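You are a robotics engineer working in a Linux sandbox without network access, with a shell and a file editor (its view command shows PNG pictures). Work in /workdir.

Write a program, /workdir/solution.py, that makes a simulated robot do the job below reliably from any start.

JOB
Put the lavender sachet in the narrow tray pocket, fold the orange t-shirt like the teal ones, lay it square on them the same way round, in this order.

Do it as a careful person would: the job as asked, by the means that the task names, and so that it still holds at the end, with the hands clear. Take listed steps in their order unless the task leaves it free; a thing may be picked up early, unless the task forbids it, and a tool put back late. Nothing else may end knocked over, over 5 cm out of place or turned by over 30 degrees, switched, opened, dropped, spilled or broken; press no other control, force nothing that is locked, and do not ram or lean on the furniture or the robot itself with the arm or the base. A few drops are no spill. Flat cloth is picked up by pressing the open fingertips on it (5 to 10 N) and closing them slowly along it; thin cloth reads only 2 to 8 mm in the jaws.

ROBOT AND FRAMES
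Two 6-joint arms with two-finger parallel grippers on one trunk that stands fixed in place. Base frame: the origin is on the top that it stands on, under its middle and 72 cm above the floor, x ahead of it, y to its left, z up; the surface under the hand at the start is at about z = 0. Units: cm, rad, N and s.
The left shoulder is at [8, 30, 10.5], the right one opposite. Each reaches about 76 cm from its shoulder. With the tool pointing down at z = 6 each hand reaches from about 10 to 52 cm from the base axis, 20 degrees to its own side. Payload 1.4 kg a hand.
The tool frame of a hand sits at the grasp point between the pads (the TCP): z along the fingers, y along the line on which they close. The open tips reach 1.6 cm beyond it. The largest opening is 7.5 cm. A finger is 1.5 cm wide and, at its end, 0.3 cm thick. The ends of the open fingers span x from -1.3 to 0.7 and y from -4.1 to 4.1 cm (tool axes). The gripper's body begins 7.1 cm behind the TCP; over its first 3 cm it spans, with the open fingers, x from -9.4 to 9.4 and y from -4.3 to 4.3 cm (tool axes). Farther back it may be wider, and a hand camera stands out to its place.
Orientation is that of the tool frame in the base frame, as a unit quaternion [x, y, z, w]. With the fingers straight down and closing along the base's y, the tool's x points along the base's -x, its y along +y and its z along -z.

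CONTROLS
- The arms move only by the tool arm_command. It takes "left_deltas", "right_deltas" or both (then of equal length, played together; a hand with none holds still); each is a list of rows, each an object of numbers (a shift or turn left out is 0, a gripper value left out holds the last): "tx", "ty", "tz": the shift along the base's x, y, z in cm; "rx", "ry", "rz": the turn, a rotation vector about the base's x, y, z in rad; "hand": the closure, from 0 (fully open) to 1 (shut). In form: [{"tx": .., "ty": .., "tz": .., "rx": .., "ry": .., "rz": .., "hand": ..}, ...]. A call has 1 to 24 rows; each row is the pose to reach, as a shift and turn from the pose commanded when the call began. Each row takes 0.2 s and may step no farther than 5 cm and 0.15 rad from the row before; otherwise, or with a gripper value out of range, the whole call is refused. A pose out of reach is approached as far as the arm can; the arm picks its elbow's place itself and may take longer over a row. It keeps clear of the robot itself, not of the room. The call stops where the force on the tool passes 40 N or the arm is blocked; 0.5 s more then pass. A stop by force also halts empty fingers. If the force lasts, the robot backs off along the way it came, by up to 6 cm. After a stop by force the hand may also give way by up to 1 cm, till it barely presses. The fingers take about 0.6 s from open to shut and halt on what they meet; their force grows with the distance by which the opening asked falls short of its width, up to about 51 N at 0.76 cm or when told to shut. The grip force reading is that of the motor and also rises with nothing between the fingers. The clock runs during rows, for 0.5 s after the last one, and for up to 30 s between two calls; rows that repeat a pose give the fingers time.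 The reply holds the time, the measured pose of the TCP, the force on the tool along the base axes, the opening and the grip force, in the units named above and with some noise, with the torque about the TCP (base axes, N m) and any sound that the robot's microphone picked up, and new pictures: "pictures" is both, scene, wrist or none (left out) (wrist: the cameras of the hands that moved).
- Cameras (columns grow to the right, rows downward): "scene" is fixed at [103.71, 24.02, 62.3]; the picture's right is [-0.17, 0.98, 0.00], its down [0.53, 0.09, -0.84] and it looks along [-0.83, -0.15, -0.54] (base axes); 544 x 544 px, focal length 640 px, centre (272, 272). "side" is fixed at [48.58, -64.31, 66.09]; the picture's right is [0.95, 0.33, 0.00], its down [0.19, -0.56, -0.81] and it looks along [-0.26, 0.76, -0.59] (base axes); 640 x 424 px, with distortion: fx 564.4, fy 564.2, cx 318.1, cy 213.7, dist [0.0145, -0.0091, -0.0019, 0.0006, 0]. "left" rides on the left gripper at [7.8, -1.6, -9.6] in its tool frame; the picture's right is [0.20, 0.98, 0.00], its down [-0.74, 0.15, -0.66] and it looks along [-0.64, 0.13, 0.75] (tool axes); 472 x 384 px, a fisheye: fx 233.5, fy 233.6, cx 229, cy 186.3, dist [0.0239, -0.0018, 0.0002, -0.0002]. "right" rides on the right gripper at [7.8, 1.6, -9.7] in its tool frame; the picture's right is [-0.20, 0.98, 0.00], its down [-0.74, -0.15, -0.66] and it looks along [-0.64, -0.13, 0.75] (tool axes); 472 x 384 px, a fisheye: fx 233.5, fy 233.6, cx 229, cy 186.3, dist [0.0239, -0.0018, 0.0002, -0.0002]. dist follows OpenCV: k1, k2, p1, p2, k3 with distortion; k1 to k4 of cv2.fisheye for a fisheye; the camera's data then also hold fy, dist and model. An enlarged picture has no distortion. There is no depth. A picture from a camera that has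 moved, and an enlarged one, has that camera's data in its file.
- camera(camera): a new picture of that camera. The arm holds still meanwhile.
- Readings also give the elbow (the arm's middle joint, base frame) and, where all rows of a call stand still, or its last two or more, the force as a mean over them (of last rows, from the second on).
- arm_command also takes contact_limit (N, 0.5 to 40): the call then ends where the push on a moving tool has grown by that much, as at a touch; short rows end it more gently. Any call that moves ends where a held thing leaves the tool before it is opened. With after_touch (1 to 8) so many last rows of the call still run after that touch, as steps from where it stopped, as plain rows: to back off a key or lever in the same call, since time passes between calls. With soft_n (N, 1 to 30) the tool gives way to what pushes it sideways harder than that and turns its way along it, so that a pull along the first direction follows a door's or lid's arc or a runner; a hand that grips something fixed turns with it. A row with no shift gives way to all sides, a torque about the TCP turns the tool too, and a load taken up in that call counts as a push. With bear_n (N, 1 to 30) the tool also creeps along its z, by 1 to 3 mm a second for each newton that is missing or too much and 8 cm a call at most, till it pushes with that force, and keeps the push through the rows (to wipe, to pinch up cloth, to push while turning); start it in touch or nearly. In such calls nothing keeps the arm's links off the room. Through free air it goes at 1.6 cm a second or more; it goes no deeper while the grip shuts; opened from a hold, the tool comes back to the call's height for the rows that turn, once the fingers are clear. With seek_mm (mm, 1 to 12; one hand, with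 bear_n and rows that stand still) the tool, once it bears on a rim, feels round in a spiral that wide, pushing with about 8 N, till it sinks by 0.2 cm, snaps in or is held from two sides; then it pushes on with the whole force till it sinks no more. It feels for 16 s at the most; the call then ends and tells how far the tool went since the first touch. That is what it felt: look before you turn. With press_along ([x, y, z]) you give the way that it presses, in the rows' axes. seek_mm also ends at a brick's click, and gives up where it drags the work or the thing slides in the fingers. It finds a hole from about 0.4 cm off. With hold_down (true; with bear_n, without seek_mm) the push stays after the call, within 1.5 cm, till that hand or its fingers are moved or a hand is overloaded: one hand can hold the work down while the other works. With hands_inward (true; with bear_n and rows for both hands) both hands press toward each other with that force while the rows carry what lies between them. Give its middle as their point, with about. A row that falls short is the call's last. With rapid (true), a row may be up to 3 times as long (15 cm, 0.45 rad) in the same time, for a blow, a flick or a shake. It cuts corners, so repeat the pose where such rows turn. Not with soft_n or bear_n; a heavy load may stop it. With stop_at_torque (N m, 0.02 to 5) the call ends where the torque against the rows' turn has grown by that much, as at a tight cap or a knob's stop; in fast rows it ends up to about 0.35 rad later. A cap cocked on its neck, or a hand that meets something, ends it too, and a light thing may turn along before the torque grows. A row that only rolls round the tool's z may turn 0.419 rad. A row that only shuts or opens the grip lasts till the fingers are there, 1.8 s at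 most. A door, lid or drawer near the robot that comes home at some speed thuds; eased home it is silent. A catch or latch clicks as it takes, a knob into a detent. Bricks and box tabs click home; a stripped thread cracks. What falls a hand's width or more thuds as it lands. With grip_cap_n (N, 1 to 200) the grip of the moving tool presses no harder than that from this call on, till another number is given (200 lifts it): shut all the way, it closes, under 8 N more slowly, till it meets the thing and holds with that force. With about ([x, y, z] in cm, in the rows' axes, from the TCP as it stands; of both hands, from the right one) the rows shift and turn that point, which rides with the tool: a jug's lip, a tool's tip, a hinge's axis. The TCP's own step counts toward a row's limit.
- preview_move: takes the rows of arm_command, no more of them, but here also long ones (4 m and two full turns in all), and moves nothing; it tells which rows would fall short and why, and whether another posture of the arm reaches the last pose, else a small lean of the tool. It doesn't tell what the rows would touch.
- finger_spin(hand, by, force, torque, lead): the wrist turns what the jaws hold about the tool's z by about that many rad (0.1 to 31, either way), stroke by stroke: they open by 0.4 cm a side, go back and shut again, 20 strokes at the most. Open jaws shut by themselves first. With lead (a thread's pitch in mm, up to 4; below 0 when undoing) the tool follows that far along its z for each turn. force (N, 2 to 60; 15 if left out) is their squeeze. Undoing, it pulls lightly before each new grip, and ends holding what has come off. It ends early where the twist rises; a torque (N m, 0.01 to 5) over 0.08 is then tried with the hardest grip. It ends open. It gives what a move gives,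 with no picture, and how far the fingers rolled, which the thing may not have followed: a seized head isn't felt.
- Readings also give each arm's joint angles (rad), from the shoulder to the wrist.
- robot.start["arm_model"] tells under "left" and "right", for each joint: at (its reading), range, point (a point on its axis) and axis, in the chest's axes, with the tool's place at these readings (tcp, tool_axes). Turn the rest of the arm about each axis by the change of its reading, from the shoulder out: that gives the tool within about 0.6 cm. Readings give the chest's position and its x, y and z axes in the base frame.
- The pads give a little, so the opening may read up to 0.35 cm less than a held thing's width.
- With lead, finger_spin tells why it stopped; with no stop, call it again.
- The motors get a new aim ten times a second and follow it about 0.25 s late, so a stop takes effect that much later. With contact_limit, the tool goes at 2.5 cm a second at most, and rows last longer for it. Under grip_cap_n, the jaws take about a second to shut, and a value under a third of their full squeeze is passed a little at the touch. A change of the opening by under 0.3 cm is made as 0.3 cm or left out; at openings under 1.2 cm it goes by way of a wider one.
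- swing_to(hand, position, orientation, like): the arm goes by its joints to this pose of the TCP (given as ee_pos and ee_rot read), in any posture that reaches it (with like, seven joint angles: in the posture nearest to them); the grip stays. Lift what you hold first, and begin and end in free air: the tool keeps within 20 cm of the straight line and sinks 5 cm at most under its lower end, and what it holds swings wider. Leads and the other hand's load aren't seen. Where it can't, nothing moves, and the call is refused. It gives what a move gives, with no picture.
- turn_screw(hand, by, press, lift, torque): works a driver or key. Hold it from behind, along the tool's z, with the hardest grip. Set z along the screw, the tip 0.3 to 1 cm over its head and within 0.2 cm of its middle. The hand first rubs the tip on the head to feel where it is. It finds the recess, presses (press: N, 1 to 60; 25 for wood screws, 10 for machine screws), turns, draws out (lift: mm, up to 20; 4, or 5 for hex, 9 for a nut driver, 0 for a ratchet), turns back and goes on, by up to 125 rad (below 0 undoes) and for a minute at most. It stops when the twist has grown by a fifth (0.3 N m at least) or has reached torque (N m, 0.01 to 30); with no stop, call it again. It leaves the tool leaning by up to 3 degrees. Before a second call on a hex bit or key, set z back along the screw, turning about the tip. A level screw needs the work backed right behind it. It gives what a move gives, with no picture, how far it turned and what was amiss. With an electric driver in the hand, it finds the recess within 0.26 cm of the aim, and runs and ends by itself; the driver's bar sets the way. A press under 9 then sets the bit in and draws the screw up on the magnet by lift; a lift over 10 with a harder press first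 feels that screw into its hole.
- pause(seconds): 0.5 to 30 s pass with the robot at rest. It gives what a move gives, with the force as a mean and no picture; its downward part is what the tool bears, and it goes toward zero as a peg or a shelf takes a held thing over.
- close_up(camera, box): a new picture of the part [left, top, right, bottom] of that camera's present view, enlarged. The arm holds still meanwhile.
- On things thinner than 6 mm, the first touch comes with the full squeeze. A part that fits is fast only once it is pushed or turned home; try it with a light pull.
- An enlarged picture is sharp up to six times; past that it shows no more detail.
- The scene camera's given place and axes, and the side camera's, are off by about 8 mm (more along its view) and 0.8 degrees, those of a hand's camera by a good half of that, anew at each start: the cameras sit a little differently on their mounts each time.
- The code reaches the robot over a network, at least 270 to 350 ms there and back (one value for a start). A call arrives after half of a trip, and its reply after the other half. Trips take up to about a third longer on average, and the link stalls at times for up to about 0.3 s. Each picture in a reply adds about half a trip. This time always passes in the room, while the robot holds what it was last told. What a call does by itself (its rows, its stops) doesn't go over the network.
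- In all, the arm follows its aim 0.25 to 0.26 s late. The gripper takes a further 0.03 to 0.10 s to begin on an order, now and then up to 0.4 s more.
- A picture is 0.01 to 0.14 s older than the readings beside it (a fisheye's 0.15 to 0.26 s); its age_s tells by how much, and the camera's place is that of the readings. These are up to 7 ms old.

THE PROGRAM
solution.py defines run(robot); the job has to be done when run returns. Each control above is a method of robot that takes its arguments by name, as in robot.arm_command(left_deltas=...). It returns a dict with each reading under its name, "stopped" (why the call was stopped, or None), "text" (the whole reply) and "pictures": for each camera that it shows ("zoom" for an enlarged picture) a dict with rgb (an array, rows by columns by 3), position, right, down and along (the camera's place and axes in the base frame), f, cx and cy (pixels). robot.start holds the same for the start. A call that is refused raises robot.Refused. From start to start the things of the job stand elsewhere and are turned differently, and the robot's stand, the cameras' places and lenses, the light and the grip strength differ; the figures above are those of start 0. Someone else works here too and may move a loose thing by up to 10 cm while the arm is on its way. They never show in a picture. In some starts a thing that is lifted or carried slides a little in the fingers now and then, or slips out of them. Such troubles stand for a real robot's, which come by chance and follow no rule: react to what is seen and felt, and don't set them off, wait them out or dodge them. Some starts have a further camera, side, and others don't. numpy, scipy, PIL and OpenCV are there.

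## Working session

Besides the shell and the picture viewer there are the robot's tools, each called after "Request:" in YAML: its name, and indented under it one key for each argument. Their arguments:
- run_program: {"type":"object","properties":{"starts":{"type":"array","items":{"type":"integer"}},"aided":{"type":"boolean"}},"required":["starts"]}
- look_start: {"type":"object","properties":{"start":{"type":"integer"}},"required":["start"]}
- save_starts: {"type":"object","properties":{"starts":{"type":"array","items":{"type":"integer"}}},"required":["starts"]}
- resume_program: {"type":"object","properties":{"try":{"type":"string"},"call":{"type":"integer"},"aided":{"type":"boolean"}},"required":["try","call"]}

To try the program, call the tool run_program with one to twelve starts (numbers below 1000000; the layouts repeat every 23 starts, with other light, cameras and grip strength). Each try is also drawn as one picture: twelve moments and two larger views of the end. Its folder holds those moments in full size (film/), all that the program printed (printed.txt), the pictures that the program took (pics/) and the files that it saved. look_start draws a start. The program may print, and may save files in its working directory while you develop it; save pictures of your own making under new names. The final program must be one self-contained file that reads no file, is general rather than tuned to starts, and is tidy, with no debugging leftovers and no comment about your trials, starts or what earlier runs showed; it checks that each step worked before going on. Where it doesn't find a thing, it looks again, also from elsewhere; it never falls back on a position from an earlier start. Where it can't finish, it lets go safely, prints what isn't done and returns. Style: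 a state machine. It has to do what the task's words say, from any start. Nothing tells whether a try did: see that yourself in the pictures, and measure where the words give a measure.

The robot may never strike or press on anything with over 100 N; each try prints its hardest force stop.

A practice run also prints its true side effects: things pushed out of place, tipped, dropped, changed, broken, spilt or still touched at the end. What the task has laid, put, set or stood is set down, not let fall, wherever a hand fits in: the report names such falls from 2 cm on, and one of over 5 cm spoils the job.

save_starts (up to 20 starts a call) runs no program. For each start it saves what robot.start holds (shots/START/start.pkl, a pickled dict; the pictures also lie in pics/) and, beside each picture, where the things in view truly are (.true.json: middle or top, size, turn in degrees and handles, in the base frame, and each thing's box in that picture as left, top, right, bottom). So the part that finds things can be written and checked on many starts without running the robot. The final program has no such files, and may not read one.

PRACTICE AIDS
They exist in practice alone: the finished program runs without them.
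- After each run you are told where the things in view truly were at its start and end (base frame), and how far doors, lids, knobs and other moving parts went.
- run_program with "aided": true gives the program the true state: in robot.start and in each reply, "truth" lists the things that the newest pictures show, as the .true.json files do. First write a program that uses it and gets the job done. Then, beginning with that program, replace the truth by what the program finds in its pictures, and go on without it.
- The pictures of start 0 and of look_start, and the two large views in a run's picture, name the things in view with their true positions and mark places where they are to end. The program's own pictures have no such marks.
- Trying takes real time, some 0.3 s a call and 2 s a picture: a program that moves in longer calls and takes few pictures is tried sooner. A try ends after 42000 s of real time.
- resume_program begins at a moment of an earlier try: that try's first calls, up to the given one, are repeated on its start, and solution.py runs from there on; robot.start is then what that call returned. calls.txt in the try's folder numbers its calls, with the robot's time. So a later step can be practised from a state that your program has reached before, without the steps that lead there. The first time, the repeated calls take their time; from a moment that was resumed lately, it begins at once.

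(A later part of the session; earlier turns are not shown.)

Request:
run_program:
  starts: [7,9,22,18,19,21,16,6,1,5,15,17]
  aided: true

```text
start 7: the program ran to its end; ended at 276 s after 89 calls; force stops 0; side effects: none; picture: runs/017_start7/film.png
truly, at the start (base frame, cm): lavender sachet middle [48.4, 1.8, 1.1], turned 126.0 degrees; narrow tray pocket top [47.5, 20.7, 0.6], turned 89.0 degrees; orange t-shirt middle [31.1, -24.9, 3.2], its own corners (two of the hem, then the upper outer ends) [[38.8, -22.9, 0.1], [31.8, -25.1, 0.1], [24.3, -16.2, 0.1], [38.0, -31.3, 0.1]], the middle of its top edge [22.4, -24.3, 0.5], 20% lying open; folded teal t-shirt middle [31.2, 20.8, 3.7], turned 89.0 degrees; laundry tray middle [34.3, 20.9, 1.2], turned 89.0 degrees; folded teal t-shirt middle [30.9, 21.3, 1.6], turned 88.0 degrees
truly, at the end (base frame, cm): lavender sachet middle [47.5, 20.1, 1.7], turned 85.0 degrees; narrow tray pocket top [47.5, 20.7, 0.6], turned 89.0 degrees; orange t-shirt middle [32.6, 20.2, 6.3], its own corners (two of the hem, then the upper outer ends) [[25.9, 16.8, 5.6], [24.8, 22.3, 5.4], [33.1, 26.0, 6.4], [33.1, 14.1, 5.9]], the middle of its top edge [21.7, 17.7, 5.0], 26% lying open; folded teal t-shirt middle [31.1, 20.8, 3.7], turned 89.0 degrees; folded teal t-shirt middle [30.9, 21.3, 1.6], turned 88.0 degrees; laundry tray middle [34.3, 20.9, 1.2], turned 89.0 degrees
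Done.

start 9: the program ran to its end; ended at 230 s after 79 calls; force stops 0; side effects: none; picture: runs/017_start9/film.png
truly, at the start (base frame, cm): lavender sachet middle [50.7, 0.3, 1.1], turned 107.0 degrees; narrow tray pocket top [47.2, 19.0, 0.6], turned 90.0 degrees; orange t-shirt middle [28.9, -26.2, 3.2], its own corners (two of the hem, then the upper outer ends) [[36.6, -27.9, 0.1], [29.4, -26.7, 0.1], [26.8, -15.4, 0.1], [32.1, -35.1, 0.1]], the middle of its top edge [21.4, -21.8, 0.5], 21% lying open; folded teal t-shirt middle [30.9, 18.8, 3.7], turned 90.0 degrees; laundry tray middle [34.0, 19.0, 1.2], turned 90.0 degrees; folded teal t-shirt middle [30.6, 19.2, 1.6], turned 89.0 degrees
truly, at the end (base frame, cm): lavender sachet middle [47.0, 19.4, 1.7], turned 84.0 degrees; narrow tray pocket top [47.2, 19.0, 0.6], turned 90.0 degrees; orange t-shirt middle [32.6, 19.5, 6.5], its own corners (two of the hem, then the upper outer ends) [[25.3, 15.8, 5.3], [24.9, 20.4, 6.9], [32.4, 26.8, 7.0], [32.8, 14.0, 6.1]], the middle of its top edge [23.1, 20.2, 4.9], 25% lying open; folded teal t-shirt middle [30.8, 18.8, 3.7], turned 90.0 degrees; folded teal t-shirt middle [30.6, 19.2, 1.6], turned 89.0 degrees; laundry tray middle [34.0, 19.0, 1.2], turned 90.0 degrees
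Done.

start 22: the program ran to its end; ended at 310 s after 92 calls; force stops 0; side effects: guest tee is still touched; picture: runs/017_start22/film.png
truly, at the start (base frame, cm): lavender sachet middle [50.1, 0.7, 1.1], turned 96.0 degrees; narrow tray pocket top [45.2, 21.8, 0.6], turned 95.0 degrees; orange t-shirt middle [37.5, -30.7, 3.2], its own corners (two of the hem, then the upper outer ends) [[45.4, -30.0, 0.1], [38.2, -31.1, 0.1], [32.2, -21.1, 0.1], [43.3, -38.2, 0.1]], the middle of its top edge [29.1, -28.8, 0.5], 21% lying open; laundry tray middle [32.0, 20.7, 1.2], turned 95.0 degrees; folded teal t-shirt middle [28.9, 20.2, 3.7], turned 95.0 degrees; folded teal t-shirt middle [28.4, 20.2, 1.6], turned 94.0 degrees
truly, at the end (base frame, cm): lavender sachet middle [45.1, 22.7, 1.7], turned 91.0 degrees; narrow tray pocket top [45.3, 21.8, 0.6], turned 95.0 degrees; orange t-shirt middle [30.9, 19.9, 6.7], its own corners (two of the hem, then the upper outer ends) [[20.8, 15.8, 6.2], [24.4, 23.1, 5.0], [30.0, 18.0, 5.2], [31.5, 17.1, 5.9]], the middle of its top edge [21.7, 21.1, 5.3], 22% lying open; folded teal t-shirt middle [28.9, 20.2, 3.7], turned 95.0 degrees; folded teal t-shirt middle [28.5, 20.2, 1.6], turned 94.0 degrees; laundry tray middle [32.1, 20.7, 1.2], turned 95.0 degrees; green draining board middle [30.5, 7.5, -34.9], turned 90.0 degrees
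time limit

start 18: the program ran to its end; ended at 251 s after 80 calls; force stops 0; side effects: none; picture: runs/017_start18/film.png
truly, at the start (base frame, cm): lavender sachet middle [45.3, 6.3, 1.1], turned 111.0 degrees; narrow tray pocket top [42.7, 26.2, 0.6], turned 94.0 degrees; orange t-shirt middle [27.0, -21.6, 3.2], its own corners (two of the hem, then the upper outer ends) [[34.8, -20.1, 0.1], [27.7, -21.8, 0.1], [20.9, -12.4, 0.1], [33.4, -28.5, 0.1]], the middle of its top edge [18.4, -20.3, 0.5], 21% lying open; laundry tray middle [29.5, 25.4, 1.2], turned 94.0 degrees; folded teal t-shirt middle [26.4, 25.0, 3.7], turned 94.0 degrees; folded teal t-shirt middle [25.9, 25.1, 1.6], turned 93.0 degrees
truly, at the end (base frame, cm): lavender sachet middle [42.8, 26.4, 1.7], turned 92.0 degrees; narrow tray pocket top [42.7, 26.2, 0.6], turned 94.0 degrees; orange t-shirt middle [28.2, 24.5, 6.3], its own corners (two of the hem, then the upper outer ends) [[20.0, 21.0, 6.2], [20.9, 24.9, 6.5], [30.4, 25.7, 5.9], [31.3, 18.1, 5.6]], the middle of its top edge [17.7, 22.8, 4.9], 26% lying open; folded teal t-shirt middle [26.3, 25.0, 3.7], turned 94.0 degrees; folded teal t-shirt middle [25.8, 25.1, 1.6], turned 93.0 degrees; laundry tray middle [29.5, 25.4, 1.2], turned 94.0 degrees
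stow_sachet: the sachet is no longer where it was seen
Done.

start 19: the program ran to its end; ended at 255 s after 76 calls; force stops 0; side effects: none; picture: runs/017_start19/film.png
truly, at the start (base frame, cm): lavender sachet middle [52.1, 20.6, 1.1], turned 96.0 degrees; narrow tray pocket top [47.1, 41.6, 0.6], turned 92.0 degrees; orange t-shirt middle [38.6, -5.7, 3.2], its own corners (two of the hem, then the upper outer ends) [[46.0, -2.8, 0.1], [39.4, -5.8, 0.1], [30.8, 2.1, 0.1], [46.2, -11.3, 0.1]], the middle of its top edge [29.9, -6.2, 0.5], 20% lying open; folded teal t-shirt middle [30.7, 40.7, 3.7], turned 93.0 degrees; laundry tray middle [33.8, 41.1, 1.2], turned 92.0 degrees; folded teal t-shirt middle [30.2, 40.9, 1.6], turned 92.0 degrees
truly, at the end (base frame, cm): lavender sachet middle [47.0, 41.4, 1.7], turned 92.0 degrees; narrow tray pocket top [47.0, 41.6, 0.6], turned 92.0 degrees; orange t-shirt middle [33.4, 41.0, 6.2], its own corners (two of the hem, then the upper outer ends) [[27.8, 38.4, 5.7], [26.9, 45.0, 5.6], [32.0, 43.4, 5.3], [37.2, 35.4, 5.7]], the middle of its top edge [26.4, 40.6, 5.0], 27% lying open; folded teal t-shirt middle [30.6, 40.7, 3.7], turned 93.0 degrees; folded teal t-shirt middle [30.2, 40.9, 1.6], turned 92.0 degrees; laundry tray middle [33.8, 41.1, 1.2], turned 92.0 degrees
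Done.

start 21: the program ran to its end; ended at 248 s after 80 calls; force stops 0; side effects: none; picture: runs/017_start21/film.png
truly, at the start (base frame, cm): lavender sachet middle [48.2, -0.9, 1.1], turned 100.0 degrees; narrow tray pocket top [47.3, 19.0, 0.6], turned 90.0 degrees; orange t-shirt middle [29.0, -26.8, 3.2], its own corners (two of the hem, then the upper outer ends) [[36.7, -25.0, 0.1], [29.7, -27.0, 0.1], [22.4, -17.9, 0.1], [35.7, -33.4, 0.1]], the middle of its top edge [20.3, -25.9, 0.5], 21% lying open; folded teal t-shirt middle [30.9, 18.8, 3.7], turned 90.0 degrees; laundry tray middle [34.0, 19.0, 1.2], turned 90.0 degrees; folded teal t-shirt middle [30.6, 19.2, 1.6], turned 89.0 degrees
truly, at the end (base frame, cm): lavender sachet middle [46.7, 18.9, 1.7], turned 93.0 degrees; narrow tray pocket top [47.1, 19.0, 0.6], turned 90.0 degrees; orange t-shirt middle [37.1, -17.4, 0.9], its own corners (two of the hem, then the upper outer ends) [[14.8, -23.0, 1.1], [22.1, -7.0, 2.5], [48.5, -16.7, 1.3], [47.0, -27.1, 2.1]], the middle of its top edge [56.5, -18.1, 0.2], 52% lying open; folded teal t-shirt middle [30.7, 18.8, 3.7], turned 90.0 degrees; folded teal t-shirt middle [30.5, 19.2, 1.6], turned 89.0 degrees; laundry tray middle [33.9, 19.0, 1.2], turned 90.0 degrees
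check_flat: the collar doesn't show
fold_in_half: the left hand cannot work at [ 58.  -11.9   4.8]
fold_in_half: the left hand cannot work at [ 58.  -12.    4.8]
fold_in_half: the left hand cannot work at [ 57.8 -12.1   4.8]
fold_in_half: the left hand cannot work at [ 57.9 -11.4   4.8]
Not done: fold the t-shirt; lay it on the pile

start 16: the program ran to its end; ended at 263 s after 85 calls; force stops 0; side effects: none; picture: runs/017_start16/film.png
truly, at the start (base frame, cm): lavender sachet middle [53.4, 6.6, 1.1], turned 94.0 degrees; narrow tray pocket top [52.3, 24.0, 0.6], turned 90.0 degrees; orange t-shirt middle [32.4, -23.5, 3.2], its own corners (two of the hem, then the upper outer ends) [[39.7, -20.4, 0.1], [33.2, -23.6, 0.1], [24.5, -15.8, 0.1], [40.2, -28.9, 0.1]], the middle of its top edge [23.8, -24.1, 0.5], 21% lying open; folded teal t-shirt middle [35.9, 23.8, 3.7], turned 90.0 degrees; folded teal t-shirt middle [35.6, 24.2, 1.6], turned 89.0 degrees; laundry tray middle [39.0, 24.0, 1.2], turned 90.0 degrees
truly, at the end (base frame, cm): lavender sachet middle [52.1, 23.5, 1.7], turned 91.0 degrees; narrow tray pocket top [52.5, 23.9, 0.6], turned 90.0 degrees; orange t-shirt middle [37.8, 23.4, 6.4], its own corners (two of the hem, then the upper outer ends) [[28.3, 19.7, 5.5], [29.6, 26.4, 6.0], [38.3, 27.4, 6.4], [41.2, 19.4, 5.5]], the middle of its top edge [27.4, 23.8, 5.2], 26% lying open; folded teal t-shirt middle [36.0, 23.7, 3.7], turned 91.0 degrees; folded teal t-shirt middle [35.8, 24.1, 1.6], turned 90.0 degrees; laundry tray middle [39.2, 23.9, 1.2], turned 90.0 degrees
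Done.

start 6: the program ran to its end; ended at 247 s after 75 calls; force stops 0; side effects: none; picture: runs/017_start6/film.png
truly, at the start (base frame, cm): lavender sachet middle [50.8, 12.0, 1.1], turned 87.0 degrees; narrow tray pocket top [46.4, 30.0, 0.6], turned 89.0 degrees; orange t-shirt middle [30.8, -14.8, 3.2], its own corners (two of the hem, then the upper outer ends) [[38.7, -15.8, 0.1], [31.4, -15.2, 0.1], [27.8, -4.2, 0.1], [34.8, -23.3, 0.1]], the middle of its top edge [23.0, -11.0, 0.5], 20% lying open; folded teal t-shirt middle [30.0, 30.0, 3.7], turned 90.0 degrees; laundry tray middle [33.1, 30.2, 1.2], turned 89.0 degrees; folded teal t-shirt middle [29.8, 30.5, 1.6], turned 89.0 degrees
truly, at the end (base frame, cm): lavender sachet middle [46.1, 29.9, 1.7], turned 87.0 degrees; narrow tray pocket top [46.4, 30.0, 0.6], turned 89.0 degrees; orange t-shirt middle [30.5, 29.5, 6.2], its own corners (two of the hem, then the upper outer ends) [[24.4, 27.6, 5.7], [23.5, 30.9, 6.0], [29.8, 36.0, 6.2], [31.9, 24.0, 5.7]], the middle of its top edge [18.7, 28.3, 4.8], 28% lying open; folded teal t-shirt middle [30.0, 30.0, 3.7], turned 90.0 degrees; folded teal t-shirt middle [29.7, 30.5, 1.6], turned 89.0 degrees; laundry tray middle [33.1, 30.2, 1.2], turned 89.0 degrees
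Done.

start 1: the program ran to its end; ended at 313 s after 90 calls; force stops 0; side effects: guest tee is still touched; picture: runs/017_start1/film.png
truly, at the start (base frame, cm): lavender sachet middle [50.2, 17.1, 1.1], turned 96.0 degrees; narrow tray pocket top [44.6, 34.4, 0.6], turned 84.0 degrees; orange t-shirt middle [34.2, -14.9, 3.2], its own corners (two of the hem, then the upper outer ends) [[42.0, -13.5, 0.1], [34.9, -15.1, 0.1], [28.2, -5.6, 0.1], [40.5, -21.9, 0.1]], the middle of its top edge [25.6, -13.6, 0.5], 21% lying open; laundry tray middle [31.4, 35.8, 1.2], turned 84.0 degrees; folded teal t-shirt middle [28.3, 35.9, 3.7], turned 84.0 degrees; folded teal t-shirt middle [28.2, 36.8, 1.6], turned 83.0 degrees; bulb guard middle [35.7, -28.3, -32.5], turned 90.0 degrees
truly, at the end (base frame, cm): lavender sachet middle [44.3, 34.5, 1.7], turned 83.0 degrees; narrow tray pocket top [44.6, 34.4, 0.6], turned 84.0 degrees; orange t-shirt middle [36.6, 35.2, 13.1], its own corners (two of the hem, then the upper outer ends) [[31.7, 32.8, 13.1], [30.9, 37.2, 13.0], [38.9, 35.4, 10.7], [37.4, 27.5, 10.7]], the middle of its top edge [27.8, 36.2, 12.1], 17% lying open; folded teal t-shirt middle [28.3, 35.9, 3.7], turned 84.0 degrees; folded teal t-shirt middle [28.2, 36.8, 1.6], turned 83.0 degrees; laundry tray middle [31.4, 35.8, 1.2], turned 84.0 degrees
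time limit

start 5: the program ran to its end; ended at 229 s after 76 calls; force stops 0; side effects: none; picture: runs/017_start5/film.png
truly, at the start (base frame, cm): lavender sachet middle [53.4, 8.0, 1.1], turned 92.0 degrees; narrow tray pocket top [49.7, 25.5, 0.6], turned 87.0 degrees; orange t-shirt middle [36.6, -24.0, 3.2], its own corners (two of the hem, then the upper outer ends) [[44.5, -24.0, 0.1], [37.2, -24.4, 0.1], [32.1, -13.9, 0.1], [41.7, -32.0, 0.1]], the middle of its top edge [28.3, -21.3, 0.5], 21% lying open; folded teal t-shirt middle [33.4, 26.1, 3.7], turned 88.0 degrees; laundry tray middle [36.5, 26.2, 1.2], turned 87.0 degrees; folded teal t-shirt middle [33.2, 26.7, 1.6], turned 87.0 degrees
truly, at the end (base frame, cm): lavender sachet middle [49.7, 25.6, 1.7], turned 87.0 degrees; narrow tray pocket top [50.0, 25.4, 0.6], turned 87.0 degrees; orange t-shirt middle [36.0, 25.3, 6.4], its own corners (two of the hem, then the upper outer ends) [[27.6, 22.5, 5.3], [29.9, 28.5, 5.4], [37.7, 26.4, 5.6], [40.1, 19.5, 6.0]], the middle of its top edge [25.1, 25.4, 4.9], 27% lying open; folded teal t-shirt middle [33.6, 25.9, 3.7], turned 88.0 degrees; folded teal t-shirt middle [33.3, 26.6, 1.6], turned 87.0 degrees; laundry tray middle [36.7, 26.0, 1.2], turned 87.0 degrees
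Done.

start 15: the program ran to its end; ended at 312 s after 96 calls; force stops 0; side effects: guest tee is still touched; picture: runs/017_start15/film.png
truly, at the start (base frame, cm): lavender sachet middle [45.1, 24.4, 1.1], turned 85.0 degrees; narrow tray pocket top [42.0, 44.9, 0.6], turned 89.0 degrees; orange t-shirt middle [35.1, -3.1, 3.2], its own corners (two of the hem, then the upper outer ends) [[42.8, -1.0, 0.1], [35.8, -3.3, 0.1], [28.3, 5.6, 0.1], [42.0, -9.5, 0.1]], the middle of its top edge [26.4, -2.5, 0.5], 21% lying open; laundry tray middle [28.8, 45.1, 1.2], turned 89.0 degrees; folded teal t-shirt middle [25.6, 44.9, 3.7], turned 90.0 degrees; folded teal t-shirt middle [25.4, 45.4, 1.6], turned 89.0 degrees
truly, at the end (base frame, cm): lavender sachet middle [41.6, 43.5, 1.7], turned -91.0 degrees; narrow tray pocket top [42.0, 44.9, 0.6], turned 89.0 degrees; orange t-shirt middle [27.6, 46.3, 7.1], its own corners (two of the hem, then the upper outer ends) [[26.8, 44.5, 4.9], [20.0, 48.4, 5.8], [26.7, 49.3, 9.0], [28.5, 38.3, 4.8]], the middle of its top edge [15.6, 46.2, 5.5], 23% lying open; folded teal t-shirt middle [25.6, 44.9, 3.7], turned 90.0 degrees; folded teal t-shirt middle [25.4, 45.4, 1.6], turned 89.0 degrees; laundry tray middle [28.7, 45.1, 1.2], turned 89.0 degrees
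time limit

start 17: the program ran to its end; ended at 254 s after 83 calls; force stops 0; side effects: none; picture: runs/017_start17/film.png
truly, at the start (base frame, cm): lavender sachet middle [51.4, 21.4, 1.1], turned 90.0 degrees; narrow tray pocket top [45.1, 39.2, 0.6], turned 87.0 degrees; orange t-shirt middle [36.8, -9.8, 3.2], its own corners (two of the hem, then the upper outer ends) [[44.7, -10.4, 0.1], [37.4, -10.2, 0.1], [33.1, 0.6, 0.1], [41.2, -18.1, 0.1]], the middle of its top edge [28.8, -6.5, 0.5], 21% lying open; laundry tray middle [31.9, 39.8, 1.2], turned 87.0 degrees; folded teal t-shirt middle [28.8, 39.7, 3.7], turned 88.0 degrees; folded teal t-shirt middle [28.5, 40.3, 1.6], turned 87.0 degrees
truly, at the end (base frame, cm): lavender sachet middle [45.3, 38.9, 1.7], turned 91.0 degrees; narrow tray pocket top [45.1, 39.2, 0.6], turned 87.0 degrees; orange t-shirt middle [31.3, 40.0, 6.4], its own corners (two of the hem, then the upper outer ends) [[27.2, 38.0, 5.8], [26.9, 39.9, 5.6], [30.0, 41.5, 6.6], [35.0, 39.9, 5.4]], the middle of its top edge [24.8, 41.1, 4.9], 25% lying open; folded teal t-shirt middle [28.7, 39.6, 3.7], turned 88.0 degrees; folded teal t-shirt middle [28.5, 40.3, 1.6], turned 87.0 degrees; laundry tray middle [31.9, 39.8, 1.2], turned 87.0 degrees
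stow_sachet: the sachet is no longer where it was seen
Done.
```

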